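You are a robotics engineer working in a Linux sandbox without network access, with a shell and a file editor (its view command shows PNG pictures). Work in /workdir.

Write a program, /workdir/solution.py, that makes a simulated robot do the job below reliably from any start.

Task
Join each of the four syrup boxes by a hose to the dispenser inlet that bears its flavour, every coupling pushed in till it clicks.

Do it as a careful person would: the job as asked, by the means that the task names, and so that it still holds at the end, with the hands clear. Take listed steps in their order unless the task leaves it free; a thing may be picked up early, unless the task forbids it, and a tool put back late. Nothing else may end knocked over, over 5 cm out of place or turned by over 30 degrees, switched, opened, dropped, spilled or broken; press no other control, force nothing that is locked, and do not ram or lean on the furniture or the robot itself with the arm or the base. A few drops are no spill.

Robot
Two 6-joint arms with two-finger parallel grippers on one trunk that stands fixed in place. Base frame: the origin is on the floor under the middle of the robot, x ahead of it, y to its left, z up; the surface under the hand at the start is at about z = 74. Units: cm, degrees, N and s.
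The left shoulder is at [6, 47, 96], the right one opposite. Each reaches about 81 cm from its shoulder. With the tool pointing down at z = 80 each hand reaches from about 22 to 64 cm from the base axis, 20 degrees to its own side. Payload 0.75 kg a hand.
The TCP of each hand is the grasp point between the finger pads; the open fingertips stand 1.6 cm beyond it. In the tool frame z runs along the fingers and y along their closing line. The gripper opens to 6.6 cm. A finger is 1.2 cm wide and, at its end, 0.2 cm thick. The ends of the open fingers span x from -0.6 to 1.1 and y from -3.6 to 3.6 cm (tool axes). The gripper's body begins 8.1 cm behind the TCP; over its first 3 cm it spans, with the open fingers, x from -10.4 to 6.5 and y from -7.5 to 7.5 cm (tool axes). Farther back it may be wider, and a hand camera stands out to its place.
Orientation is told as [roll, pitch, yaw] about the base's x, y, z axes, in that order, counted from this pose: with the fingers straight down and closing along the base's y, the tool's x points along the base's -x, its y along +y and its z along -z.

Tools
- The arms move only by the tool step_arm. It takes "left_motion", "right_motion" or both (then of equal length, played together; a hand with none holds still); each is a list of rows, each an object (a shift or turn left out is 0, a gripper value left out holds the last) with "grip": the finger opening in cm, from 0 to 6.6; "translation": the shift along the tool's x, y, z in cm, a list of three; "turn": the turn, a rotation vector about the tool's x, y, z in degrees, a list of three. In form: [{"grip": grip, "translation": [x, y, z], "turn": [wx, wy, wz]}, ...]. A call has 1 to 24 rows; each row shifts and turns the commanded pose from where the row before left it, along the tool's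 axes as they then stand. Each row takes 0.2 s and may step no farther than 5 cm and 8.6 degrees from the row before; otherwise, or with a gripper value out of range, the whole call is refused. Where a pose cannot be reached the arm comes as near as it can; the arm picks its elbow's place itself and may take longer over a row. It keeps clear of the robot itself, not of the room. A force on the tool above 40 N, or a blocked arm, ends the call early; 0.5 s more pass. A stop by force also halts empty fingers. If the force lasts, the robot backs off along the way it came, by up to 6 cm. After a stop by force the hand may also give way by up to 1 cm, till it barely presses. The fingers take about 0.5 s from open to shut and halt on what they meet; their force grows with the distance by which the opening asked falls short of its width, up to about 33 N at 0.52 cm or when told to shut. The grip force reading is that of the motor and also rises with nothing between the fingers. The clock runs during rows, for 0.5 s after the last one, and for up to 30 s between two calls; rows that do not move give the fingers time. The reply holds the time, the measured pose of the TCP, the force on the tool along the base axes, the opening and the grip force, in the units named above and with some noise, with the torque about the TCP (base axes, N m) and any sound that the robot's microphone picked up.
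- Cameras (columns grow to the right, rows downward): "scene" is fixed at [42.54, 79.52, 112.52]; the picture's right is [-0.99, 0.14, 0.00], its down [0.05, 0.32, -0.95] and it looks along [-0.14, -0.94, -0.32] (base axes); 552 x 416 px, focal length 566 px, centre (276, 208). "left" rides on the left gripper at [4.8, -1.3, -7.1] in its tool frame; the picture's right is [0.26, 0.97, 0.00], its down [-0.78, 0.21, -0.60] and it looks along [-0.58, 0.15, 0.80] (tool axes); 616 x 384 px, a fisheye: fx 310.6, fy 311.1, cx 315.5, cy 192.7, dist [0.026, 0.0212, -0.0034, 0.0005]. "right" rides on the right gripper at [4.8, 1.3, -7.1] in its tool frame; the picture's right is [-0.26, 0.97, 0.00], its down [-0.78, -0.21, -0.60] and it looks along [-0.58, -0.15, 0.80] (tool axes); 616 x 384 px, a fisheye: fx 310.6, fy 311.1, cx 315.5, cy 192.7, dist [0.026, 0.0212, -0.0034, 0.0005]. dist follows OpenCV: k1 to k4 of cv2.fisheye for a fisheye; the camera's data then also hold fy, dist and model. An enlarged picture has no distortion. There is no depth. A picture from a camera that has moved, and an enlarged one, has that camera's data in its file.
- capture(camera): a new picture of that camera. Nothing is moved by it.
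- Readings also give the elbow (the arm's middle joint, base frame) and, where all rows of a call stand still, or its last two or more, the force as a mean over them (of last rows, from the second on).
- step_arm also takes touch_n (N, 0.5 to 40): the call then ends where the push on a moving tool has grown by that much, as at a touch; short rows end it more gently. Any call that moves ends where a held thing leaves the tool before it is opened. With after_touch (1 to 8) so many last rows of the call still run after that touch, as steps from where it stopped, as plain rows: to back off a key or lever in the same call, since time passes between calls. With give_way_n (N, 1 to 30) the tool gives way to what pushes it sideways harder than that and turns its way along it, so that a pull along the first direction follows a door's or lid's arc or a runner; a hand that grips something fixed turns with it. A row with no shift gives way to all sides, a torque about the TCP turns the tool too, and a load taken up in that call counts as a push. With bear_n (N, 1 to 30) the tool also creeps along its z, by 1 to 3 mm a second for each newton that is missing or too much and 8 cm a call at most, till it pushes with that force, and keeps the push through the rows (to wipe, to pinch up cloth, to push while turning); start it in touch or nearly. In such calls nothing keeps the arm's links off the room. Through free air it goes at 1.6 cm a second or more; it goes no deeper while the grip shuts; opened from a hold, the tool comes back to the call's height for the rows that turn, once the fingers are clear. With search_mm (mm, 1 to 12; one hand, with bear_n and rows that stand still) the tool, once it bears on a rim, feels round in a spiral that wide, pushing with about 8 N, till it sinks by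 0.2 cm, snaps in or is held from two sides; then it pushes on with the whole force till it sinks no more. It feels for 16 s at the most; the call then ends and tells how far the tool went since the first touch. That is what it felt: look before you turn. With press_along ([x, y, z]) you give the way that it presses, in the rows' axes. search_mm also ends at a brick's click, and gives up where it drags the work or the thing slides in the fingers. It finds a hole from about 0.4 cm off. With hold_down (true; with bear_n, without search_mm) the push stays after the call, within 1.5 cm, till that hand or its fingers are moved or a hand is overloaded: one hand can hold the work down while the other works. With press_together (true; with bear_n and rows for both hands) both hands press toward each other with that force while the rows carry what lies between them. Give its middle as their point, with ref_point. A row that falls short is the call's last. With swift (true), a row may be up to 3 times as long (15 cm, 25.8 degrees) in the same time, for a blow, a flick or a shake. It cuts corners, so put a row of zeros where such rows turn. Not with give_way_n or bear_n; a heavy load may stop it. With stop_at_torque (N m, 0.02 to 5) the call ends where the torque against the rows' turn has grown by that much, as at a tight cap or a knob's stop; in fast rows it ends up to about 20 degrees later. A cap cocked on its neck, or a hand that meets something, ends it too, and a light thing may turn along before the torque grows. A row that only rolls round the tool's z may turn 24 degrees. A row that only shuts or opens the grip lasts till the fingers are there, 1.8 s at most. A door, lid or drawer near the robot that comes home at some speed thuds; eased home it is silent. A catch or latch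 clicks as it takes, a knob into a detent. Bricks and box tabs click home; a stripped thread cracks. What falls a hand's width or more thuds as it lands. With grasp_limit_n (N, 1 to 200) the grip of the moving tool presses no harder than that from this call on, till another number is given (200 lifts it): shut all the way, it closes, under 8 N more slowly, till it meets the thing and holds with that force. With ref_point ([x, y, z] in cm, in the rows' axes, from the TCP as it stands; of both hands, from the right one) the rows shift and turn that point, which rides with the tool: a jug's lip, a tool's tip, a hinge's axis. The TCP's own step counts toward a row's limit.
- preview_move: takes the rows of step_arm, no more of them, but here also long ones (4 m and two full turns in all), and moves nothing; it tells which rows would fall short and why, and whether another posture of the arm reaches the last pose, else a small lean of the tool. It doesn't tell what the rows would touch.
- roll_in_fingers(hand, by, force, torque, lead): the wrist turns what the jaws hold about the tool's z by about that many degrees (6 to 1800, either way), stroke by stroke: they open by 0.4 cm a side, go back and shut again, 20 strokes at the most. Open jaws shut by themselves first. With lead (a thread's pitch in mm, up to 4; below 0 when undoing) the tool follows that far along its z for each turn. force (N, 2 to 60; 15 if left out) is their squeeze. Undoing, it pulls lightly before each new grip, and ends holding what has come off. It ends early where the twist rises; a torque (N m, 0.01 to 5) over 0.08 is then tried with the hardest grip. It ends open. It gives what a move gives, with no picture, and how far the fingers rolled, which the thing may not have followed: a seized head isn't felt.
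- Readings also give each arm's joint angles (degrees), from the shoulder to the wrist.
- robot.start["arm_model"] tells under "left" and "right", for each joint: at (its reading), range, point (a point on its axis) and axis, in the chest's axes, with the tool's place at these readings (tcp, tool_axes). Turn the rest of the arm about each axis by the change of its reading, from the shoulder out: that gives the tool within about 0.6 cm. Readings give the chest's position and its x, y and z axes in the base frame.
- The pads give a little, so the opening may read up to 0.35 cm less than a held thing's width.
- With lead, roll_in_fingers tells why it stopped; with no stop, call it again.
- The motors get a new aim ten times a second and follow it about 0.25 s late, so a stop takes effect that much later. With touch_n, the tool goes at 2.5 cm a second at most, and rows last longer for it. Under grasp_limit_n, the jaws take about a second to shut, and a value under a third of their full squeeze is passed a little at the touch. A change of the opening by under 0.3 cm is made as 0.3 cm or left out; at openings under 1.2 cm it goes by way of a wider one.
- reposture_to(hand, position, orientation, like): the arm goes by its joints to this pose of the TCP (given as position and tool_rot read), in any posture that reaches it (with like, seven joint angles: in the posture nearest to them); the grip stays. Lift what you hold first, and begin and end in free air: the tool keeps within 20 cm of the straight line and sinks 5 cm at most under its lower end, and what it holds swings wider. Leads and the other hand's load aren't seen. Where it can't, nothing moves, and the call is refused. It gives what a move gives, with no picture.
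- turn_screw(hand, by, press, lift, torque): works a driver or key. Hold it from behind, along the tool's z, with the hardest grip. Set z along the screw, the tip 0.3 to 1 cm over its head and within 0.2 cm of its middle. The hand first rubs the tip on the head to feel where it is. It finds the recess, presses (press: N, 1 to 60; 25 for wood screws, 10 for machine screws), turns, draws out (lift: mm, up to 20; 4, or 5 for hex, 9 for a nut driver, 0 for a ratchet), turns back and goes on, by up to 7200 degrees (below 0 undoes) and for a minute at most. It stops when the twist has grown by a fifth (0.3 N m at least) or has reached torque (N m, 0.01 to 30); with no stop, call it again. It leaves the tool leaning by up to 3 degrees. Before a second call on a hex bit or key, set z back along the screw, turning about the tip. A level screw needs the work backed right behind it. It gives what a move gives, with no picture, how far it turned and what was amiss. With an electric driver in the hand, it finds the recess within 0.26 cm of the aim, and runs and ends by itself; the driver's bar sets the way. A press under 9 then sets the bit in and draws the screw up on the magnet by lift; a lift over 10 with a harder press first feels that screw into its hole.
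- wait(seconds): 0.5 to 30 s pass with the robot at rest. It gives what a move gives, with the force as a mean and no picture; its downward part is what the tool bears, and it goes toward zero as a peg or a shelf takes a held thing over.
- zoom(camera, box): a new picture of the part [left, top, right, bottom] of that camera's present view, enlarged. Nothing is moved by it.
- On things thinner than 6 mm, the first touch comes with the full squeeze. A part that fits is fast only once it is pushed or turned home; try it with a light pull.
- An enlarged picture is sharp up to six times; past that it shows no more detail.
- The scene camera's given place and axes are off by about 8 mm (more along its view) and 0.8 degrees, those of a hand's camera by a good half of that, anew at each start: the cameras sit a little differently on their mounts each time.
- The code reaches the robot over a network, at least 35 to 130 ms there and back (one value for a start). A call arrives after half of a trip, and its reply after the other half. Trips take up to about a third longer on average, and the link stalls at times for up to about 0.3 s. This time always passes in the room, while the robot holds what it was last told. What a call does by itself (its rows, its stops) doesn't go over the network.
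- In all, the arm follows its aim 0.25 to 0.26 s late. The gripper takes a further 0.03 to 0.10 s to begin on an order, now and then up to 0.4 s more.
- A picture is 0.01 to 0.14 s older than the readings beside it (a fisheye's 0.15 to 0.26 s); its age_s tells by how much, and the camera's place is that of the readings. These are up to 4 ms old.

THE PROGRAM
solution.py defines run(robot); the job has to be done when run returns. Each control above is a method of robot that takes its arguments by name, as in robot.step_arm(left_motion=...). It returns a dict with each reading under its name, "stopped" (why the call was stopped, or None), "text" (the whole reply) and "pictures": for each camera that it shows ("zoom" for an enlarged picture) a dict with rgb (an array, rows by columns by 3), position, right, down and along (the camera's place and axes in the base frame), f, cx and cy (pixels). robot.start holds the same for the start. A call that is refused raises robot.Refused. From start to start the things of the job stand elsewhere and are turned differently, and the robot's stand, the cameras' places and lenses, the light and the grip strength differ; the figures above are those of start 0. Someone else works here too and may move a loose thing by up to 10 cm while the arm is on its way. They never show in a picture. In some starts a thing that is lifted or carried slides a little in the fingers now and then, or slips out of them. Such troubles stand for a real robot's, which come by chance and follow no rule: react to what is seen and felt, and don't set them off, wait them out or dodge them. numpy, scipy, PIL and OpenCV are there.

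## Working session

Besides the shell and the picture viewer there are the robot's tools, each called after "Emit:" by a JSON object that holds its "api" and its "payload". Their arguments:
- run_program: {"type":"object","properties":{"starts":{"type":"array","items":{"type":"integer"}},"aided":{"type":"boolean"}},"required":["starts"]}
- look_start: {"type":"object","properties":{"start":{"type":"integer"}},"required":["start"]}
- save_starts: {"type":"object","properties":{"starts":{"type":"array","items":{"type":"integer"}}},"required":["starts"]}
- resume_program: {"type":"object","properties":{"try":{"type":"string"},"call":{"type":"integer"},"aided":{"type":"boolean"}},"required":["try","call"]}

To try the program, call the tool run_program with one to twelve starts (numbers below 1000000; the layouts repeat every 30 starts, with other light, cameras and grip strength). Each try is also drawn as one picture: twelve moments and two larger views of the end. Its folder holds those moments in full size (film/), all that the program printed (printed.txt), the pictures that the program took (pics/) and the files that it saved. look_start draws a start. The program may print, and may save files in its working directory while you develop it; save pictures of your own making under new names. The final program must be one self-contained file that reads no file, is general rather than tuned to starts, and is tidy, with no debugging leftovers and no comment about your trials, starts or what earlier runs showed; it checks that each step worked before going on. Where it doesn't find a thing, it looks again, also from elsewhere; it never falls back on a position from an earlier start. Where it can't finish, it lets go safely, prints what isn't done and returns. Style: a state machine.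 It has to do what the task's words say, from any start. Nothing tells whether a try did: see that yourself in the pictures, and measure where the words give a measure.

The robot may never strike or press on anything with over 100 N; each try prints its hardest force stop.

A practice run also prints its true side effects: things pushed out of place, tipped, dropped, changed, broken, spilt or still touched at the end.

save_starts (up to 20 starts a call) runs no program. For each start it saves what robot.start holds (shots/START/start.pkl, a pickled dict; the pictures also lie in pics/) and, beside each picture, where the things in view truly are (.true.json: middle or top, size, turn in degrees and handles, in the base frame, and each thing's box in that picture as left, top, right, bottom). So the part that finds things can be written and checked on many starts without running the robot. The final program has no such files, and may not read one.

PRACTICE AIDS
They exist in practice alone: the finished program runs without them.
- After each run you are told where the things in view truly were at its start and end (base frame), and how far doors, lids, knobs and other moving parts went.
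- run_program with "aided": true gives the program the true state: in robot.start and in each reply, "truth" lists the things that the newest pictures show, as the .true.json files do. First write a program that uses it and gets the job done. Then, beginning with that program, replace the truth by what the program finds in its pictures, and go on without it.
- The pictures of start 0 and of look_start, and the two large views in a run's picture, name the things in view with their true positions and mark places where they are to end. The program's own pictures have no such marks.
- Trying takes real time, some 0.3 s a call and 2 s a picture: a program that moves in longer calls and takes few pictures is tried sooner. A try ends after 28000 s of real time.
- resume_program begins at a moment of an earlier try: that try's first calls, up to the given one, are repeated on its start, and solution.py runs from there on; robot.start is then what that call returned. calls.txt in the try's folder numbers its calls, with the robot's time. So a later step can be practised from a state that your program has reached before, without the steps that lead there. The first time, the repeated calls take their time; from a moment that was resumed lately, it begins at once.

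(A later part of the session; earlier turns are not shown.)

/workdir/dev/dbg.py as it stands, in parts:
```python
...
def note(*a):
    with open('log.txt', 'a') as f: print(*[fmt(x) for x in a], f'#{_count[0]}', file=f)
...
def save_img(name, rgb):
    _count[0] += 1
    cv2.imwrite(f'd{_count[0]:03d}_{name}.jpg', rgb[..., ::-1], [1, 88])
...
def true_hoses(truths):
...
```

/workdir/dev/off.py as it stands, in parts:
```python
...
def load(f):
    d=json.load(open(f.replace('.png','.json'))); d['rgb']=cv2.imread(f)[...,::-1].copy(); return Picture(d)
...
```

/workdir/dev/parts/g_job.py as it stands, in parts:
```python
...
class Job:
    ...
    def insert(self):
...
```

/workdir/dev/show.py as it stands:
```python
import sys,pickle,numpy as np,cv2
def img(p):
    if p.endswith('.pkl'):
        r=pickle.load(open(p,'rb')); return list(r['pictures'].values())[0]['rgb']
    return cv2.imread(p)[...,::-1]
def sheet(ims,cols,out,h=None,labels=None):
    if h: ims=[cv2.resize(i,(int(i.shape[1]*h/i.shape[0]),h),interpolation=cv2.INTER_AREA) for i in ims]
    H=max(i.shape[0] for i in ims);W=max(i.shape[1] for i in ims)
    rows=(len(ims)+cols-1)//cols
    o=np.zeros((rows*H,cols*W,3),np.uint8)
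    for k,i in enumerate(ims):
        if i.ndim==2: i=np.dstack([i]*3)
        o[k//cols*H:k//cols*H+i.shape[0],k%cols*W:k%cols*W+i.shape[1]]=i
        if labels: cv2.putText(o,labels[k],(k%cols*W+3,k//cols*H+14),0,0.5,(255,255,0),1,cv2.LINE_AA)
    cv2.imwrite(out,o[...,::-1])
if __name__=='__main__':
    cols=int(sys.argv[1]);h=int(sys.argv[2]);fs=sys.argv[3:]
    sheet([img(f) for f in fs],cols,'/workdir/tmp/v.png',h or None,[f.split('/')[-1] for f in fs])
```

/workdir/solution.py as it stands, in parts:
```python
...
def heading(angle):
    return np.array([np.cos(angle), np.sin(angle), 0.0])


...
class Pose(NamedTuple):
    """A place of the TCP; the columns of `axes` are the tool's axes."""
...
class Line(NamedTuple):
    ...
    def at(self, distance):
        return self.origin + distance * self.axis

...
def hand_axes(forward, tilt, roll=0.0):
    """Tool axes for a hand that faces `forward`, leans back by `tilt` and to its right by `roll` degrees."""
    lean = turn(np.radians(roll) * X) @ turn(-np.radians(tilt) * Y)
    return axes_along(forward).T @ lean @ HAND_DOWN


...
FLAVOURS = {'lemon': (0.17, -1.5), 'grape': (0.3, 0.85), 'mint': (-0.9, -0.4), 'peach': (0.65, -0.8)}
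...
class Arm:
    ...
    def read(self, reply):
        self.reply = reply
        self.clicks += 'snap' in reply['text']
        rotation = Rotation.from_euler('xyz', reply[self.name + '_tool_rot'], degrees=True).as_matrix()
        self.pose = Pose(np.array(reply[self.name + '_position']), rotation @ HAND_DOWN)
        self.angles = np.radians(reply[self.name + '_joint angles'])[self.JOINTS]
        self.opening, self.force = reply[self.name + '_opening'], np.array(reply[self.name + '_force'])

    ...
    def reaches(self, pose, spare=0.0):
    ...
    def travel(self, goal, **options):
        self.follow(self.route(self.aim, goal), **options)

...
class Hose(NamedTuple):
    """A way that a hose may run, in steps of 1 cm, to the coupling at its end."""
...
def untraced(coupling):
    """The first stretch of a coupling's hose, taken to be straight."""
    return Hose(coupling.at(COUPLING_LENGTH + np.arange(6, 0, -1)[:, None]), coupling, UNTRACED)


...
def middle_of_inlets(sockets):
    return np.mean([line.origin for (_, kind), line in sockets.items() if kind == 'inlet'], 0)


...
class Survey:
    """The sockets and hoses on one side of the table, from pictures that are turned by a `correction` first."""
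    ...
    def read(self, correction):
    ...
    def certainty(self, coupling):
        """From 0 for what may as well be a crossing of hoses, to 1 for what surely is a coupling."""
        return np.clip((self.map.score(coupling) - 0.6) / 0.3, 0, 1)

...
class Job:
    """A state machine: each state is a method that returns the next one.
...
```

View /workdir/tmp/v.png

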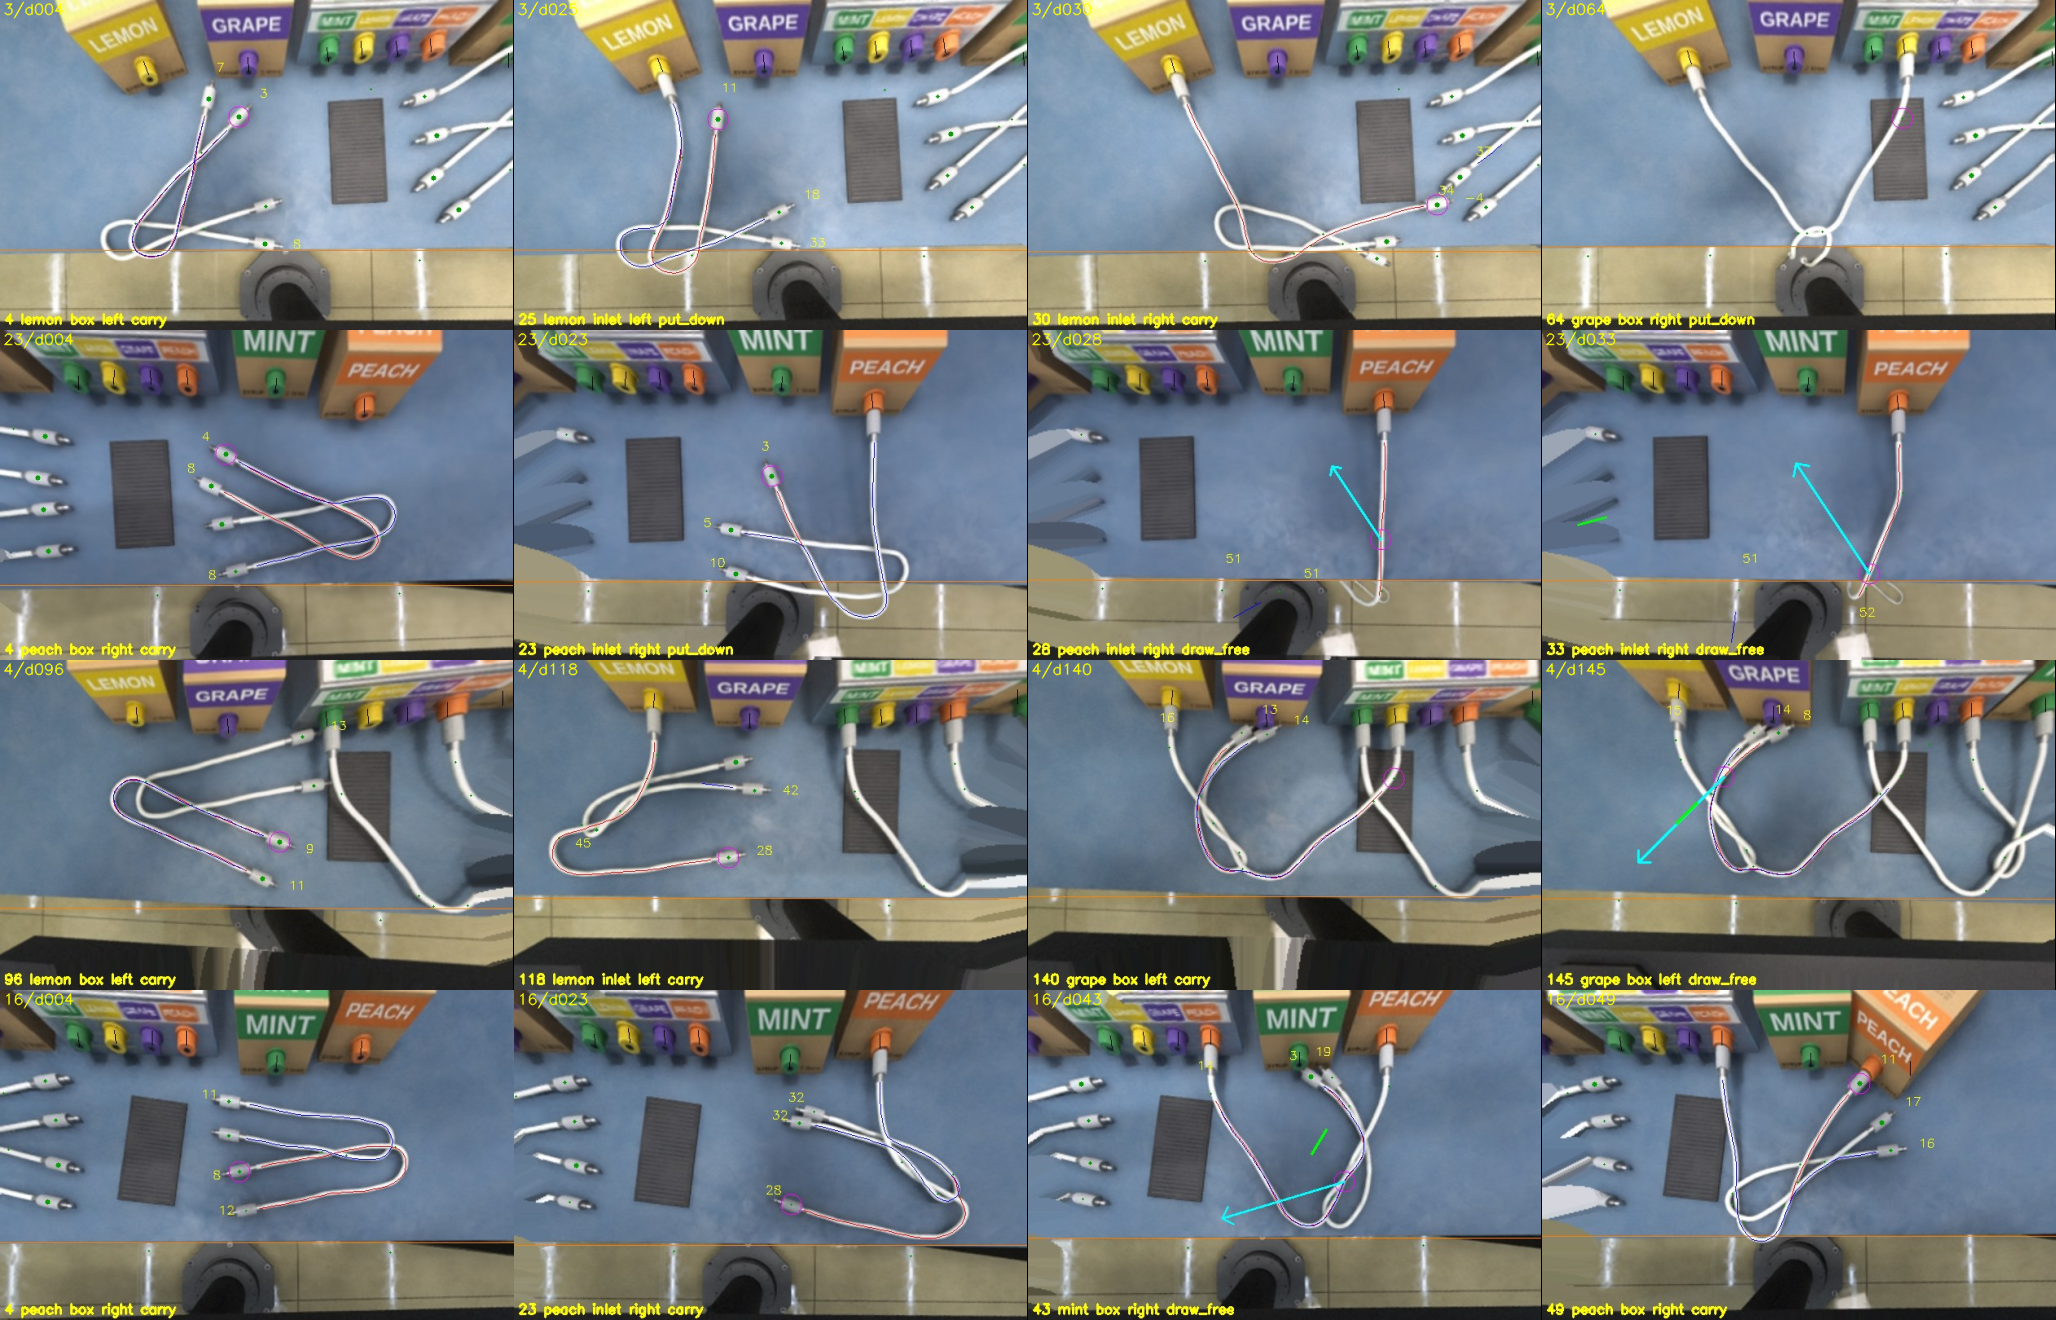

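```bash
cd /workdir && cat tmp/t41.py; ls shots | head -40; python3 - <<'E'
import json
t=json.load(open('shots/3/pics/000_scene.true.json')) if __import__('os').path.exists('shots/3/pics/000_scene.true.json') else None
import glob
print(glob.glob('shots/3/*')+glob.glob('shots/3/pics/*'))
print(json.dumps(t)[:3000])
E
```

```text
import json,glob,numpy as np,cv2,sys
sys.path.insert(0,'dev')
from show import sheet
ims=[]
for st in range(30):
    T={}
    for f in glob.glob(f'shots/{st}/pics/*.true.json'):
        d=json.load(open(f)); L=d if isinstance(d,list) else d.get('things',d)
        for t in L: T[(t['name'],round(t['centre'][0]),round(t['centre'][1]))]=t
    disp=[t for t in T.values() if 'disp' in t['name']]
    mat=[t for t in T.values() if 'mat' in t['name']][0]
    bx=[t for t in T.values() if 'box' in t['name']]
    xf=disp[0]['centre'][0]-11.6 if disp else np.mean([b['centre'][0] for b in bx])-11.6; yd=disp[0]['centre'][1] if disp else mat['centre'][1]
    im=np.full((125,306,3),(70,100,140),'u1'); k=3
    px=lambda p:(int(153-(p[1]-yd)*k),int(20+(xf-p[0])*k))
    cv2.line(im,px([xf-30,99]),px([xf-30,-99]),(255,128,0),1); cv2.line(im,px([24,99]),px([24,-99]),(200,0,0),1)
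    for b in bx:
        a=np.radians(b['yaw']+90); c=np.array(b['centre'][:2]); d=np.array([np.cos(a),np.sin(a)]); cv2.line(im,px(c-11.6*d),px(c),(200,160,100),4)
    cols=[(255,255,255),(255,255,0),(0,255,255),(255,150,255)]
    for i,h in enumerate([t for t in T.values() if t['name']=='syrup hose']):
        K=np.array(h['corners']); ends=K[np.argsort(-K[:,2]+0.02*abs(K[:,1]-yd))[:2]]
        import itertools
        order=np.argsort(abs(K[:,1]-yd)); e=K[order[:2]]; b=K[order[2:]]
        if np.linalg.norm(e[0]-b[0])+np.linalg.norm(e[1]-b[1])>np.linalg.norm(e[0]-b[1])+np.linalg.norm(e[1]-b[0]): b=b[::-1]
        cv2.polylines(im,[np.array([px(p) for p in (e[0],b[0],b[1],e[1])])],False,cols[i%4],1,cv2.LINE_AA)
    for t in T.values():
        if 'coupling' in t['name']: cv2.circle(im,px(t['centre']),3,(255,255,255) if t['centre'][2]<75.1 else (255,0,0),-1)
    cv2.putText(im,f'xf{xf:.0f} yd{yd:.0f}',(110,12),0,.4,(255,255,255),1)
    ims.append(im)
sheet(ims,4,'tmp/v.png',125,[str(i) for i in range(30)])
0
1
10
11
12
13
14
15
16
17
18
19
2
20
21
22
23
24
25
26
27
28
29
3
4
5
6
7
8
9
['shots/3/start.pkl', 'shots/3/pics', 'shots/3/pics/000_scene.png', 'shots/3/pics/000_left.json', 'shots/3/pics/000_left.png', 'shots/3/pics/000_scene.json', 'shots/3/pics/000_scene.true.json', 'shots/3/pics/000_right.true.json', 'shots/3/pics/000_right.png', 'shots/3/pics/000_left.true.json', 'shots/3/pics/000_right.json']
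{"time_s": 0.0, "things": [{"name": "syrup hose", "centre": [31.1, 27.1, 75.0], "corners": [[28.0, 37.7, 74.8], [29.7, 14.5, 74.8], [34.7, 14.3, 74.9], [32.2, 38.2, 74.4]], "top_z": 76.0, "box": [420, 182, 514, 219]}, {"name": "hose coupling", "centre": [29.2, 11.9, 75.0], "size": [1.8, 1.8, 5.7], "yaw": -171.0, "tilt": 94, "foot_top_z": [73.7, 76.3], "box": [350, 200, 382, 211]}, {"name": "hose coupling", "centre": [35.4, 11.8, 74.9], "size": [1.8, 1.8, 5.7], "yaw": -166.0, "tilt": 90, "foot_top_z": [73.8, 75.9], "box": [355, 230, 379, 245]}, {"name": "syrup hose", "centre": [38.1, 25.9, 75.4], "corners": [[27.8, 28.6, 75.5], [48.0, 17.8, 74.9], [50.6, 21.6, 74.8], [28.8, 32.8, 76.3]], "top_z": 76.4, "box": [414, 185, 486, 317]}, {"name": "hose coupling", "centre": [49.8, 15.9, 74.9], "size": [1.8, 1.8, 5.7], "yaw": 44.0, "tilt": 90, "foot_top_z": [73.9, 75.9], "box": [394, 302, 418, 330]}, {"name": "hose coupling", "centre": [53.1, 20.9, 75.0], "size": [1.8, 1.8, 5.7], "yaw": 53.0, "tilt": 94, "foot_top_z": [73.8, 76.2], "box": [431, 316, 443, 350]}, {"name": "syrup hose", "centre": [46.1, -28.8, 74.5], "corners": [[35.5, -20.3, 74.9], [50.7, -38.7, 74.4], [54.7, -36.8, 74.4], [40.6, -16.4, 74.9]], "top_z": 74.9, "box": [85, 253, 216, 375]}, {"name": "hose coupling", "centre": [33.9, -18.2, 74.9], "size": [1.8, 1.8, 5.7], "yaw": -144.0, "tilt": 90, "foot_top_z": [74.0, 75.8], "box": [190, 232, 216, 256]}, {"name": "hose coupling", "centre": [39.0, -14.3, 74.9], "size": [1.8, 1.8, 5.7], "yaw": -143.0, "tilt": 90, "foot_top_z": [74.0, 75.8], "box": [213, 258, 240, 283]}, {"name": "syrup hose", "centre": [52.0, -28.3, 77.9], "corners": [[46.5, -17.4, 74.9], [50.6, -38.4, 77.2], [54.7, -38.3, 80.7], [52.7, -15.6, 74.9]], "top_z": 82.2, "box": [72, 313, 223, 382]}, {"name":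 "hose coupling", "centre": [45.8, -14.8, 74.9], "size": [1.8, 1.8, 5.7], "yaw": 15.0, "tilt": 90, "foot_top_z": [74.0, 75.8], "box": [209, 301, 242, 317]}, {"name": "hose coupling", "centre": [52.0, -13.1, 74.9], "size": [1.8, 1.8, 5.7], "yaw": 13.0, "tilt": 90, "foot_top_z": [74.0, 75.8], "box": [221, 336, 254, 353]}, {"name": "drip mat", "centre": [44.1, -3.4, 74.2], "size": [9.0, 17.0, 0.4], "yaw": -88.0, "tilt": 0, "foot_top_z": [74.0, 74.4], "box": [260, 244, 322, 346]}, {"name": "grape syrup box", "centre": [66.3, 14.1, 79.7], "size": [11.0, 23.2, 11.5], "yaw": -90.0, "tilt": 0, "foot_top_z": [74.0, 85.5], "box": [368, 344, 462, 416]}, {"name": "mint syrup box", "centre": [67.1, -23.7, 79.7], "size": [11.0, 23.2, 11.5], "yaw": -89.0, "tilt": 0, "foot_top_z": [74.0, 85.5], "box": [126, 370, 211, 416]}, {"name": "syrup dispenser", "centre": [67.9, -5.0, 89.0], "size": [23.0, 23.2, 30.0], "yaw": -90.0, "tilt": 0, "foot_top_z": [74.0, 104.0], "box": [215, 360, 370, 416]}]}
```

```bash
cd /workdir && python3 tmp/t41.py && python3 - <<'E'
import json,glob,numpy as np
for st in range(30):
    T={}
    for f in glob.glob(f'shots/{st}/pics/*.true.json'):
        for t in json.load(open(f))['things']: T[(t['name'],round(t['centre'][0]),round(t['centre'][1]))]=t
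    disp=[t for t in T.values() if 'disp' in t['name']]
    mat=[t for t in T.values() if 'mat' in t['name']][0]
    yd=disp[0]['centre'][1] if disp else mat['centre'][1]
    s=f'{st:2d} '
    for side in (1,-1):
        H=[t for t in T.values() if t['name']=='syrup hose' and (t['centre'][1]-yd)*side>0]
        H.sort(key=lambda t:t['centre'][0])
        s+=' | '+' '.join(f"x{t['centre'][0]:.0f} top{t['top_z']:.1f} bend z {sorted(np.array(t['corners'])[np.argsort(-abs(np.array(t['corners'])[:,1]-yd))[:2],2].tolist())}" for t in H)
    print(s)
E
```

```text
 0  | x36 top74.9 bend z [74.4, 74.4] x46 top74.9 bend z [74.4, 74.4] | x41 top74.9 bend z [74.4, 74.4] x51 top74.9 bend z [74.4, 74.4]
 1  | x30 top74.9 bend z [74.4, 74.4] x47 top74.9 bend z [74.4, 74.4] | x30 top75.3 bend z [74.5, 74.8] x38 top74.9 bend z [74.4, 74.4]
 2  | x22 top75.2 bend z [70.9, 73.2] x42 top74.9 bend z [74.4, 74.4] | x28 top74.9 bend z [74.4, 74.4] x45 top74.9 bend z [74.4, 74.4]
 3  | x31 top76.0 bend z [74.4, 74.8] x38 top76.4 bend z [75.5, 76.3] | x46 top74.9 bend z [74.4, 74.4] x52 top82.2 bend z [77.2, 80.7]
 4  | x37 top75.3 bend z [74.5, 75.3] x43 top75.3 bend z [74.5, 75.0] | x27 top74.9 bend z [74.4, 74.4] x38 top74.9 bend z [74.4, 74.4]
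 5  | x27 top74.9 bend z [74.1, 74.5] x42 top74.9 bend z [74.4, 74.4] | x31 top74.9 bend z [74.4, 74.4] x44 top74.9 bend z [74.4, 74.4]
 6  | x26 top74.9 bend z [74.4, 74.4] x43 top75.3 bend z [74.4, 74.4] | x34 top74.9 bend z [74.4, 74.4] x44 top75.7 bend z [74.5, 75.0]
 7  | x27 top74.9 bend z [74.4, 74.4] x44 top74.9 bend z [74.4, 74.4] | x30 top74.9 bend z [74.4, 74.4] x41 top74.9 bend z [74.4, 74.4]
 8  | x27 top74.9 bend z [74.4, 74.4] x41 top74.9 bend z [74.4, 74.4] | x30 top74.9 bend z [74.4, 74.4] x46 top74.9 bend z [74.4, 74.4]
 9  | x29 top74.9 bend z [74.4, 74.4] x41 top74.9 bend z [74.4, 74.4] | x38 top75.2 bend z [74.4, 74.4] x41 top75.2 bend z [74.6, 75.1]
10  | x24 top74.9 bend z [74.4, 74.4] x37 top74.9 bend z [74.4, 74.4] | x25 top75.4 bend z [74.6, 75.3] x33 top75.2 bend z [74.4, 74.5]
11  | x32 top74.9 bend z [74.4, 74.4] x50 top74.9 bend z [74.4, 74.4] | x36 top74.9 bend z [74.4, 74.4] x52 top74.9 bend z [74.4, 74.4]
12  | x33 top74.9 bend z [74.4, 74.4] x48 top74.9 bend z [74.4, 74.4] | x37 top74.9 bend z [74.4, 74.4] x44 top75.3 bend z [74.5, 75.1]
13  | x26 top74.9 bend z [74.4, 74.4] x39 top74.9 bend z [74.4, 74.4] | x33 top75.2 bend z [74.4, 74.4] x40 top75.4 bend z [75.0, 75.3]
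14  | x33 top75.4 bend z [74.5, 74.9] x38 top74.9 bend z [74.4, 74.4] | x34 top75.3 bend z [74.5, 75.1] x42 top74.9 bend z [74.4, 74.4]
15  | x35 top74.9 bend z [74.4, 74.4] x45 top74.9 bend z [74.4, 74.4] | x31 top74.9 bend z [74.3, 74.4] x42 top74.9 bend z [74.4, 74.4]
16  | x41 top75.2 bend z [74.4, 74.6] x47 top75.2 bend z [74.7, 75.2] | x39 top75.3 bend z [74.6, 75.2] x46 top75.2 bend z [74.4, 74.5]
17  | x28 top74.9 bend z [74.4, 74.4] x40 top74.9 bend z [74.4, 74.4] | x35 top74.9 bend z [74.4, 74.4] x44 top74.9 bend z [74.4, 74.4]
18  | x26 top74.9 bend z [74.3, 74.4] x45 top74.9 bend z [74.4, 74.4] | x31 top74.9 bend z [74.4, 74.4] x39 top74.9 bend z [74.4, 74.4]
19  | x31 top74.9 bend z [74.4, 74.4] x40 top75.3 bend z [74.6, 75.2] | x25 top74.9 bend z [74.4, 74.4] x41 top74.9 bend z [74.4, 74.4]
20  | x30 top75.5 bend z [75.1, 75.4] x32 top75.2 bend z [74.4, 74.9] | x33 top74.9 bend z [74.4, 74.4] x45 top74.9 bend z [74.4, 74.4]
21  | x33 top74.9 bend z [74.4, 74.4] x44 top74.9 bend z [74.4, 74.4] | x36 top75.2 bend z [74.4, 74.4] x42 top75.3 bend z [74.8, 75.3]
22  | x40 top74.9 bend z [74.4, 74.4] x51 top74.9 bend z [74.4, 74.4] | x44 top75.3 bend z [74.5, 75.0] x47 top74.9 bend z [74.4, 74.4]
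23  | x35 top74.9 bend z [74.4, 74.4] x51 top74.9 bend z [74.4, 74.4] | x37 top75.3 bend z [74.4, 74.5] x39 top75.6 bend z [74.6, 75.5]
24  | x27 top74.9 bend z [74.4, 74.4] x46 top74.9 bend z [74.4, 74.4] | x34 top74.9 bend z [74.4, 74.4] x44 top74.9 bend z [74.4, 74.4]
25  | x35 top74.9 bend z [74.4, 74.4] x48 top74.9 bend z [74.4, 74.4] | x32 top74.9 bend z [74.4, 74.4] x46 top74.9 bend z [74.4, 74.4]
26  | x30 top74.9 bend z [74.4, 74.4] x41 top74.9 bend z [74.4, 74.4] | x34 top74.9 bend z [74.4, 74.4] x46 top74.9 bend z [74.4, 74.4]
27  | x37 top75.2 bend z [74.4, 74.5] x45 top75.4 bend z [74.6, 75.4] | x34 top74.9 bend z [74.4, 74.4] x47 top74.9 bend z [74.4, 74.4]
28  | x28 top74.9 bend z [74.4, 74.4] x44 top74.9 bend z [74.4, 74.4] | x29 top74.9 bend z [74.4, 74.4] x44 top74.9 bend z [74.4, 74.4]
29  | x27 top74.9 bend z [74.4, 74.4] x46 top74.9 bend z [74.4, 74.4] | x30 top74.9 bend z [74.4, 74.4] x43 top74.9 bend z [74.4, 74.4]
```

View /workdir/tmp/v.png

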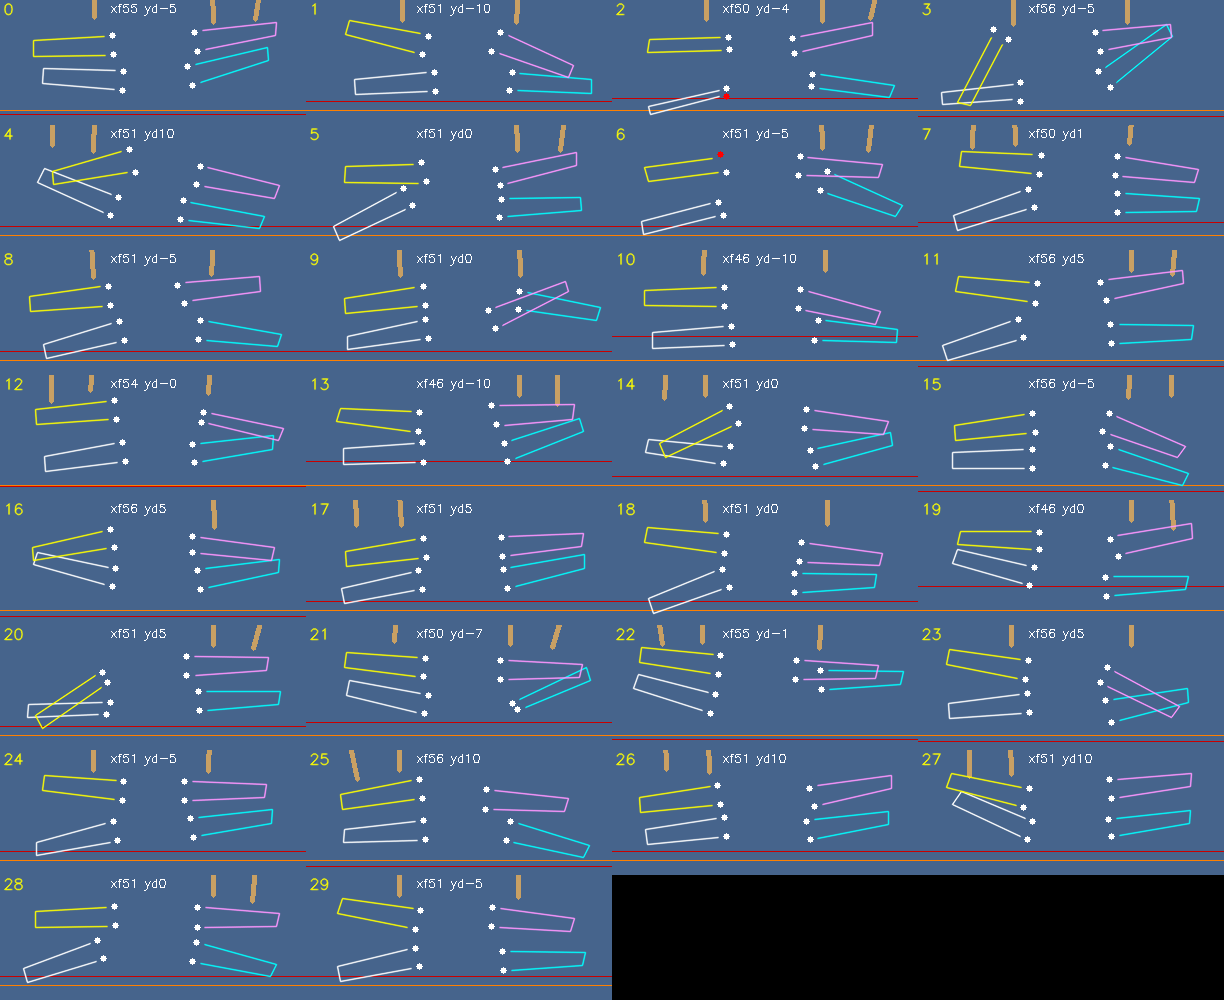

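```bash
cd /workdir && cp -r dev/parts dev/parts_037 && cat dev/build.sh && which gcc cc clang g++; python3 -c "import mujoco" ; cat > dev/x1.py <<'E'

# ---- experiment: hoist the front hose
def _settle(self):
    middle = middle_of_inlets(self.sockets)[1]
    aside = {flavour: self.sockets[flavour, 'box'].origin[1] - middle for flavour in FLAVOURS}
    self.side_of = {flavour: int(np.sign(aside[flavour])) for flavour in FLAVOURS}
    self.order = [('peach', 'box'), ('lemon', 'box')]
    return self.look
Job.settle_the_order = _settle
def _first(self, spare_hose):
    own = [c for c in self.own() if self.certainty(c) > 0.3]
    hoses = [Hose(untraced(c).path, c, 1.5 * (60 - c.at(3)[0])) for c in own]
    return sorted(hoses, key=lambda h: h.cost)[:3]
Survey.first_ends = _first
def scene(self, tag):
    r = self.robot.capture(camera='scene'); save_img('scene_' + tag, r['pictures']['scene']['rgb'])
    note('  scene', tag, self.arm.pose.position, [[np.round(c, 1).tolist() for c in h] for h in true_hoses([r.get('truth')])])
_carry = Job.carry
def hoist_carry(self):
    arm = self.arm; start = arm.aim; s = self.survey; box = self.sockets[self.target].origin
    forward = -self.coupling.axis; a0 = np.arctan2(forward[1], forward[0])
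    top = np.array([s.dispenser[0] - 12, s.dispenser[1] + 30 * s.side, 130])
    for k, share in enumerate((0.33, 0.66, 1)):
        pose = Pose(start.position + share * (top - start.position), hand_axes(heading(a0 * (1 - 0.5 * share)), 25 + 45 * share))
        note('  hoist', pose.position, arm.reaches(pose))
        arm.travel(pose, step=2.5); scene(self, f'up{k}')
    arm.travel(Pose(np.array([box[0] - 10, box[1] + 5 * s.side, 130]), hand_axes(X, 70)), step=2.5); scene(self, 'top')
    self.arm.read(self.robot.wait(seconds=3)); scene(self, 'top2')
    arm.travel(Pose(np.array([box[0] - 8, box[1] + 5 * s.side, 110]), hand_axes(X, 50)), step=2.5); scene(self, 'down1')
    arm.travel(Pose(np.array([box[0] - 6, box[1], 93]), hand_axes(X, 30)), step=2.5); scene(self, 'down2')
    return _carry(self)
hoist_carry.__name__ = 'carry'
Job.carry = hoist_carry
Job.MOST_ROUNDS = 6
E
dev/build.sh dev/dbg.py dev/x1.py; python3 -c "import ast;ast.parse(open('solution.py').read())"
```

```text
#!/bin/bash
# build.sh [extra files...] -> solution.py
cd /workdir; cat dev/parts/*.py "$@" > solution.pywhich: no gcc in (/usr/local/sbin:/usr/local/bin:/usr/sbin:/usr/bin:/sbin:/bin)
which: no cc in (/usr/local/sbin:/usr/local/bin:/usr/sbin:/usr/bin:/sbin:/bin)
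which: no clang in (/usr/local/sbin:/usr/local/bin:/usr/sbin:/usr/bin:/sbin:/bin)
which: no g++ in (/usr/local/sbin:/usr/local/bin:/usr/sbin:/usr/bin:/sbin:/bin)
```

```bash
cd /workdir && python3 -c "import mujoco; print(mujoco.__version__)" 2>&1 | tail -1; python3 -c "import numba; print(numba.__version__)" 2>&1 | tail -1; tail -5 solution.py
```

```text
3.10.0
ModuleNotFoundError: No module named 'numba'
    arm.travel(Pose(np.array([box[0] - 6, box[1], 93]), hand_axes(X, 30)), step=2.5); scene(self, 'down2')
    return _carry(self)
hoist_carry.__name__ = 'carry'
Job.carry = hoist_carry
Job.MOST_ROUNDS = 6
```

Emit:
{"api": "run_program", "payload": {"starts": [4,16,23,3,12,20], "aided": true}}

```text
start 4: the program ran to its end; ended at 258 s after 210 calls; force stops 0; side effects: none; picture: runs/038_start4/film.png
truly, at the start (base frame, cm): syrup hose middle [37.0, 37.4, 74.7]; hose coupling middle [27.8, 24.1, 74.9], turned 156.0 degrees; hose coupling middle [33.7, 21.6, 74.9], turned 159.0 degrees; syrup hose middle [42.8, 32.5, 74.7]; hose coupling middle [42.3, 16.0, 74.9], turned 7.0 degrees; hose coupling middle [49.8, 18.0, 74.9], turned 13.0 degrees; syrup hose middle [27.2, -15.2, 74.5]; hose coupling middle [26.3, 0.9, 74.9], turned 171.0 degrees; hose coupling middle [32.7, 0.0, 74.9], turned 170.0 degrees; syrup hose middle [38.0, -20.6, 74.5]; hose coupling middle [38.0, -4.4, 74.9], turned 168.0 degrees; hose coupling middle [44.2, -5.7, 74.9], turned 167.0 degrees; grape syrup box middle [60.7, 29.6, 79.7], turned -91.0 degrees; lemon syrup box middle [62.9, 43.5, 79.7], turned -90.0 degrees; drip mat middle [39.5, 9.8, 74.2], turned -91.0 degrees; syrup dispenser middle [62.9, 10.0, 89.0], turned -90.0 degrees
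truly, at the end (base frame, cm): syrup hose middle [34.9, 34.2, 74.5]; hose coupling middle [20.1, 24.6, 73.0], turned -142.0 degrees; hose coupling middle [33.7, 17.4, 74.9], turned -20.0 degrees; syrup hose middle [33.1, 48.8, 75.3]; hose coupling middle [49.8, 43.5, 78.2], turned -91.0 degrees; hose coupling middle [40.6, 40.8, 75.0], turned -143.0 degrees; syrup hose middle [26.9, -15.1, 74.5]; hose coupling middle [26.3, 0.9, 74.9], turned 172.0 degrees; hose coupling middle [32.7, 0.0, 74.9], turned 172.0 degrees; syrup hose middle [33.2, -27.6, 75.3]; hose coupling middle [43.6, -17.0, 74.9], turned -63.0 degrees; hose coupling middle [49.5, -24.1, 78.2], turned 78.0 degrees; lemon syrup box middle [62.9, 43.5, 79.7], turned -90.0 degrees; grape syrup box middle [60.7, 29.6, 79.7], turned -91.0 degrees; peach syrup box middle [62.4, -25.6, 79.7], turned -97.0 degrees; drip mat middle [39.5, 9.8, 74.2], turned -91.0 degrees
rounds 4 setbacks 0 plugged 2
Not done: no coupling has clicked into the lemon inlet.
Not done: no coupling has clicked into the grape box.
Not done: no coupling has clicked into the grape inlet.
Not done: no coupling has clicked into the mint box.
Not done: no coupling has clicked into the mint inlet.
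Not done: no coupling has clicked into the peach inlet.

start 16: the program ran to its end; ended at 240 s after 204 calls; force stops 0; side effects: none; picture: runs/038_start16/film.png
truly, at the start (base frame, cm): syrup hose middle [40.8, 33.4, 74.7]; hose coupling middle [34.3, 18.5, 74.9], turned 167.0 degrees; hose coupling middle [40.0, 17.4, 74.9], turned 167.0 degrees; syrup hose middle [47.1, 34.1, 74.6]; hose coupling middle [47.0, 17.9, 74.9], turned 8.0 degrees; hose coupling middle [53.1, 19.3, 74.9], turned 12.0 degrees; syrup hose middle [39.4, -25.8, 74.6]; hose coupling middle [33.2, -10.8, 74.9], turned 11.0 degrees; hose coupling middle [39.5, -9.8, 74.9], turned 13.0 degrees; syrup hose middle [46.1, -23.8, 74.7]; hose coupling middle [45.4, -8.1, 74.9], turned 171.0 degrees; hose coupling middle [50.8, -8.2, 74.9], turned 172.0 degrees; drip mat middle [42.8, 4.1, 74.2], turned -97.0 degrees; mint syrup box middle [65.4, -15.2, 79.7], turned -88.0 degrees; syrup dispenser middle [67.9, 5.0, 89.0], turned -90.0 degrees
truly, at the end (base frame, cm): syrup hose middle [40.7, 26.0, 74.6]; hose coupling middle [29.3, 16.2, 75.1], turned -97.0 degrees; hose coupling middle [30.4, 13.7, 74.9], turned -29.0 degrees; syrup hose middle [36.8, 34.5, 75.4]; hose coupling middle [54.4, 36.8, 78.2], turned 116.0 degrees; hose coupling middle [47.3, 33.1, 75.0], turned 38.0 degrees; syrup hose middle [39.5, -25.0, 74.8]; hose coupling middle [46.8, -11.2, 74.9], turned -32.0 degrees; hose coupling middle [43.6, -9.9, 75.0], turned -41.0 degrees; syrup hose middle [40.2, -30.6, 77.0]; hose coupling middle [47.3, -14.7, 74.9], turned -30.0 degrees; hose coupling middle [54.8, -28.5, 78.2], turned 85.0 degrees; lemon syrup box middle [66.0, 42.8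, 79.7], turned -63.0 degrees
rounds 4 setbacks 0 plugged 2
Not done: no coupling has clicked into the lemon inlet.
Not done: no coupling has clicked into the grape box.
Not done: no coupling has clicked into the grape inlet.
Not done: no coupling has clicked into the mint box.
Not done: no coupling has clicked into the mint inlet.
Not done: no coupling has clicked into the peach inlet.

start 23: the program ran to its end; ended at 257 s after 225 calls; force stops 0; side effects: none; picture: runs/038_start23/film.png
truly, at the start (base frame, cm): syrup hose middle [35.4, 34.8, 74.5]; hose coupling middle [33.8, 18.8, 74.9], turned -176.0 degrees; hose coupling middle [40.2, 19.4, 74.9], turned -178.0 degrees; syrup hose middle [50.6, 35.3, 74.5]; hose coupling middle [44.8, 20.3, 74.9], turned 169.0 degrees; hose coupling middle [51.1, 19.2, 74.9], turned 167.0 degrees; syrup hose middle [37.2, -23.0, 74.8]; hose coupling middle [30.4, -8.5, 74.9], turned 8.0 degrees; hose coupling middle [37.7, -6.5, 75.0], turned -108.0 degrees; syrup hose middle [39.1, -20.0, 74.8]; hose coupling middle [43.7, -4.7, 74.9], turned -26.0 degrees; hose coupling middle [48.7, -7.1, 74.9], turned -25.0 degrees; drip mat middle [42.7, 6.2, 74.2], turned -87.0 degrees; grape syrup box middle [67.9, 25.0, 79.7], turned -90.0 degrees; mint syrup box middle [67.9, -15.0, 79.7], turned -90.0 degrees; syrup dispenser middle [67.9, 5.0, 89.0], turned -90.0 degrees
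truly, at the end (base frame, cm): syrup hose middle [35.6, 34.9, 74.5]; hose coupling middle [33.8, 18.8, 74.9], turned -174.0 degrees; hose coupling middle [40.2, 19.5, 74.9], turned 3.0 degrees; syrup hose middle [37.0, 42.6, 75.6]; hose coupling middle [42.8, 28.6, 75.0], turned -113.0 degrees; hose coupling middle [54.7, 38.3, 78.3], turned 85.0 degrees; syrup hose middle [45.2, -19.8, 75.0]; hose coupling middle [31.6, -11.3, 75.0], turned -142.0 degrees; hose coupling middle [39.6, -5.8, 74.9], turned -162.0 degrees; syrup hose middle [34.7, -31.1, 75.9]; hose coupling middle [40.3, -15.7, 74.9], turned -19.0 degrees; hose coupling middle [51.9, -28.2, 78.2], turned -87.0 degrees
rounds 4 setbacks 0 plugged 2
Not done: no coupling has clicked into the lemon inlet.
Not done: no coupling has clicked into the grape box.
Not done: no coupling has clicked into the grape inlet.
Not done: no coupling has clicked into the mint box.
Not done: no coupling has clicked into the mint inlet.
Not done: no coupling has clicked into the peach inlet.

start 3: the program ran to its end; ended at 235 s after 194 calls; force stops 0; side effects: sl hose1 a on the floor; sl hose1 b on the floor; picture: runs/038_start3/film.png
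truly, at the start (base frame, cm): syrup hose middle [31.1, 27.1, 75.0]; hose coupling middle [29.2, 11.9, 75.0], turned -171.0 degrees; hose coupling middle [35.4, 11.8, 74.9], turned -166.0 degrees; syrup hose middle [38.1, 25.9, 75.4]; hose coupling middle [49.8, 15.9, 74.9], turned 44.0 degrees; hose coupling middle [53.1, 20.9, 75.0], turned 53.0 degrees; syrup hose middle [46.1, -28.8, 74.5]; hose coupling middle [33.9, -18.2, 74.9], turned -144.0 degrees; hose coupling middle [39.0, -14.3, 74.9], turned -143.0 degrees; syrup hose middle [52.0, -28.3, 77.9]; hose coupling middle [45.8, -14.8, 74.9], turned 15.0 degrees; hose coupling middle [52.0, -13.1, 74.9], turned 13.0 degrees; drip mat middle [44.1, -3.4, 74.2], turned -88.0 degrees; grape syrup box middle [66.3, 14.1, 79.7], turned -90.0 degrees; mint syrup box middle [67.1, -23.7, 79.7], turned -89.0 degrees; syrup dispenser middle [67.9, -5.0, 89.0], turned -90.0 degrees
truly, at the end (base frame, cm): syrup hose middle [4.4, 24.0, 4.9]; hose coupling middle [13.5, 35.9, 1.1], turned 89.0 degrees; hose coupling middle [18.6, 29.9, 1.3], turned 47.0 degrees; syrup hose middle [32.7, 23.5, 67.6]; hose coupling middle [29.6, 23.5, 43.3], turned -89.0 degrees; hose coupling middle [52.6, 28.5, 78.2], turned 108.0 degrees; syrup hose middle [45.6, -29.3, 74.5]; hose coupling middle [33.9, -18.2, 74.9], turned -143.0 degrees; hose coupling middle [39.1, -14.4, 74.9], turned -144.0 degrees; syrup hose middle [38.2, -38.6, 75.8]; hose coupling middle [52.4, -39.2, 78.2], turned 86.0 degrees; hose coupling middle [52.4, -33.7, 75.6], turned 92.0 degrees; peach syrup box middle [65.3, -40.5, 79.7], turned -96.0 degrees; lemon syrup box middle [65.1, 32.6, 79.7], turned -72.0 degrees
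rounds 4 setbacks 0 plugged 2
Not done: no coupling has clicked into the lemon inlet.
Not done: no coupling has clicked into the grape box.
Not done: no coupling has clicked into the grape inlet.
Not done: no coupling has clicked into the mint box.
Not done: no coupling has clicked into the mint inlet.
Not done: no coupling has clicked into the peach inlet.

start 12: the program ran to its end; ended at 236 s after 200 calls; force stops 0; side effects: none; picture: runs/038_start12/film.png
truly, at the start (base frame, cm): syrup hose middle [33.2, 24.8, 74.5]; hose coupling middle [32.4, 8.7, 74.9], turned -173.0 degrees; hose coupling middle [38.7, 9.7, 74.9], turned -175.0 degrees; syrup hose middle [48.1, 27.7, 74.5]; hose coupling middle [46.3, 11.7, 74.9], turned -176.0 degrees; hose coupling middle [52.7, 12.2, 74.9], turned -178.0 degrees; syrup hose middle [37.1, -29.6, 74.5]; hose coupling middle [31.8, -14.3, 74.9], turned -174.0 degrees; hose coupling middle [38.0, -13.5, 74.9], turned 160.0 degrees; syrup hose middle [43.9, -32.4, 74.8]; hose coupling middle [45.4, -16.5, 74.9], turned 167.0 degrees; hose coupling middle [48.7, -17.3, 74.9], turned 173.0 degrees; drip mat middle [44.4, -0.5, 74.2], turned -85.0 degrees; grape syrup box middle [67.5, 19.4, 79.7], turned -94.0 degrees; mint syrup box middle [66.6, -19.5, 79.7], turned -92.0 degrees; lemon syrup box middle [63.9, 33.4, 79.7], turned -89.0 degrees
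truly, at the end (base frame, cm): syrup hose middle [32.9, 24.7, 74.5]; hose coupling middle [32.4, 8.6, 74.9], turned -170.0 degrees; hose coupling middle [38.8, 9.6, 74.9], turned -169.0 degrees; syrup hose middle [32.9, 33.1, 75.5]; hose coupling middle [43.7, 22.8, 74.9], turned 49.0 degrees; hose coupling middle [50.9, 33.1, 78.1], turned 94.0 degrees; syrup hose middle [36.9, -29.5, 74.5]; hose coupling middle [31.8, -14.3, 74.9], turned -172.0 degrees; hose coupling middle [37.1, -13.4, 74.9], turned -169.0 degrees; syrup hose middle [37.2, -27.6, 75.6]; hose coupling middle [50.9, -17.6, 74.9], turned -100.0 degrees; hose coupling middle [54.1, -33.8, 78.2], turned 85.0 degrees; lemon syrup box middle [63.9, 33.4, 79.7], turned -89.0 degrees
rounds 4 setbacks 0 plugged 2
Not done: no coupling has clicked into the lemon inlet.
Not done: no coupling has clicked into the grape box.
Not done: no coupling has clicked into the grape inlet.
Not done: no coupling has clicked into the mint box.
Not done: no coupling has clicked into the mint inlet.
Not done: no coupling has clicked into the peach inlet.

start 20: the program ran to its end; ended at 225 s after 193 calls; force stops 0; side effects: none; picture: runs/038_start20/film.png
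truly, at the start (base frame, cm): syrup hose middle [29.5, 35.6, 75.0]; hose coupling middle [28.2, 20.6, 74.9], turned 3.0 degrees; hose coupling middle [32.1, 19.2, 75.0], turned -34.0 degrees; syrup hose middle [31.6, 34.0, 74.7]; hose coupling middle [38.7, 20.2, 74.9], turned 39.0 degrees; hose coupling middle [42.3, 22.0, 74.9], turned 31.0 degrees; syrup hose middle [33.2, -26.1, 74.5]; hose coupling middle [29.3, -10.5, 74.9], turned -178.0 degrees; hose coupling middle [35.7, -10.2, 74.9], turned -179.0 degrees; syrup hose middle [44.8, -22.0, 74.5]; hose coupling middle [41.1, -6.3, 74.9], turned -179.0 degrees; hose coupling middle [47.5, -6.1, 74.9], turned -180.0 degrees; drip mat middle [38.5, 4.7, 74.2], turned -82.0 degrees; mint syrup box middle [62.9, -15.0, 79.7], turned -90.0 degrees; peach syrup box middle [61.3, -31.4, 79.7], turned -104.0 degrees; syrup dispenser middle [62.9, 5.0, 89.0], turned -90.0 degrees
truly, at the end (base frame, cm): syrup hose middle [37.3, 29.4, 74.5]; hose coupling middle [26.5, 17.7, 74.9], turned 149.0 degrees; hose coupling middle [28.7, 16.4, 74.9], turned 137.0 degrees; syrup hose middle [32.7, 34.4, 75.5]; hose coupling middle [45.2, 38.8, 75.6], turned -10.0 degrees; hose coupling middle [49.2, 38.7, 78.2], turned 100.0 degrees; syrup hose middle [32.8, -25.7, 74.5]; hose coupling middle [28.7, -10.2, 74.9], turned -175.0 degrees; hose coupling middle [33.3, -9.8, 74.9], turned -169.0 degrees; syrup hose middle [32.1, -22.2, 75.7]; hose coupling middle [46.7, -18.6, 74.9], turned 92.0 degrees; hose coupling middle [48.6, -28.2, 78.2], turned 77.0 degrees; lemon syrup box middle [61.7, 42.0, 79.7], turned -75.0 degrees; peach syrup box middle [61.3, -31.4, 79.7], turned -104.0 degrees; grape syrup box middle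 [61.5, 25.0, 79.7], turned -93.0 degrees
rounds 4 setbacks 0 plugged 2
Not done: no coupling has clicked into the lemon inlet.
Not done: no coupling has clicked into the grape box.
Not done: no coupling has clicked into the grape inlet.
Not done: no coupling has clicked into the mint box.
Not done: no coupling has clicked into the mint inlet.
Not done: no coupling has clicked into the peach inlet.
```

```bash
cd /workdir; cat > tmp/t50.py <<'E'
import sys,glob
sys.path.insert(0,'/workdir/dev')
from show import sheet,img
fs=[]
for a in sys.argv[1:]:
    run,k=a.split(':'); F=sorted(glob.glob(f"runs/{run.replace('s','_start')}/d*_scene_*.jpg")); k=int(k)
    fs+=[F[7*k+i] for i in (0,1,2,4,5,6)]
sheet([img(f) for f in fs],6,'tmp/v.png',250,[f.split('_start')[1][:-4] for f in fs])
E
python3 tmp/t50.py 038s4:1 038s16:1 038s3:1 038s20:1 038s23:0; grep -h "scene top2" runs/038_start{4,12}/log.txt | cut -c1-330
```

```text
  scene top2 [ 40.95 -29.92 129.82] [[[27.8, 24.1, 74.9], [33.7, 21.6, 74.9]], [[42.3, 16.0, 74.9], [49.8, 18.0, 74.9]], [[26.3, 0.9, 74.9], [32.7, 0.0, 74.9]], [[32.6, -25.5, 76.1], [42.5, -31.0, 128.7]]] #12
  scene top2 [ 41.63  49.69 129.78] [[[20.4, 24.4, 73.0], [34.0, 17.9, 74.9]], [[42.7, 49.5, 128.7], [38.3, 43.8, 76.9]], [[26.3, 0.9, 74.9], [32.7, 0.0, 74.9]], [[43.6, -17.0, 74.9], [49.5, -24.1, 78.2]]] #44
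  scene top2 [ 46.35 -38.61 129.76] [[[32.4, 8.7, 74.9], [38.7, 9.7, 74.9]], [[46.3, 11.7, 74.9], [52.7, 12.2, 74.9]], [[31.8, -14.3, 74.9], [37.0, -13.6, 74.9]], [[39.3, -24.4, 76.7], [47.3, -38.5, 128.9]]] #12
  scene top2 [ 42.35  39.37 129.84] [[[32.4, 8.7, 74.9], [38.7, 9.7, 74.9]], [[35.4, 30.3, 76.8], [43.4, 38.8, 129.7]], [[31.8, -14.3, 74.9], [37.1, -13.4, 74.9]], [[50.9, -17.6, 74.9], [54.1, -33.8, 78.2]]] #39
```

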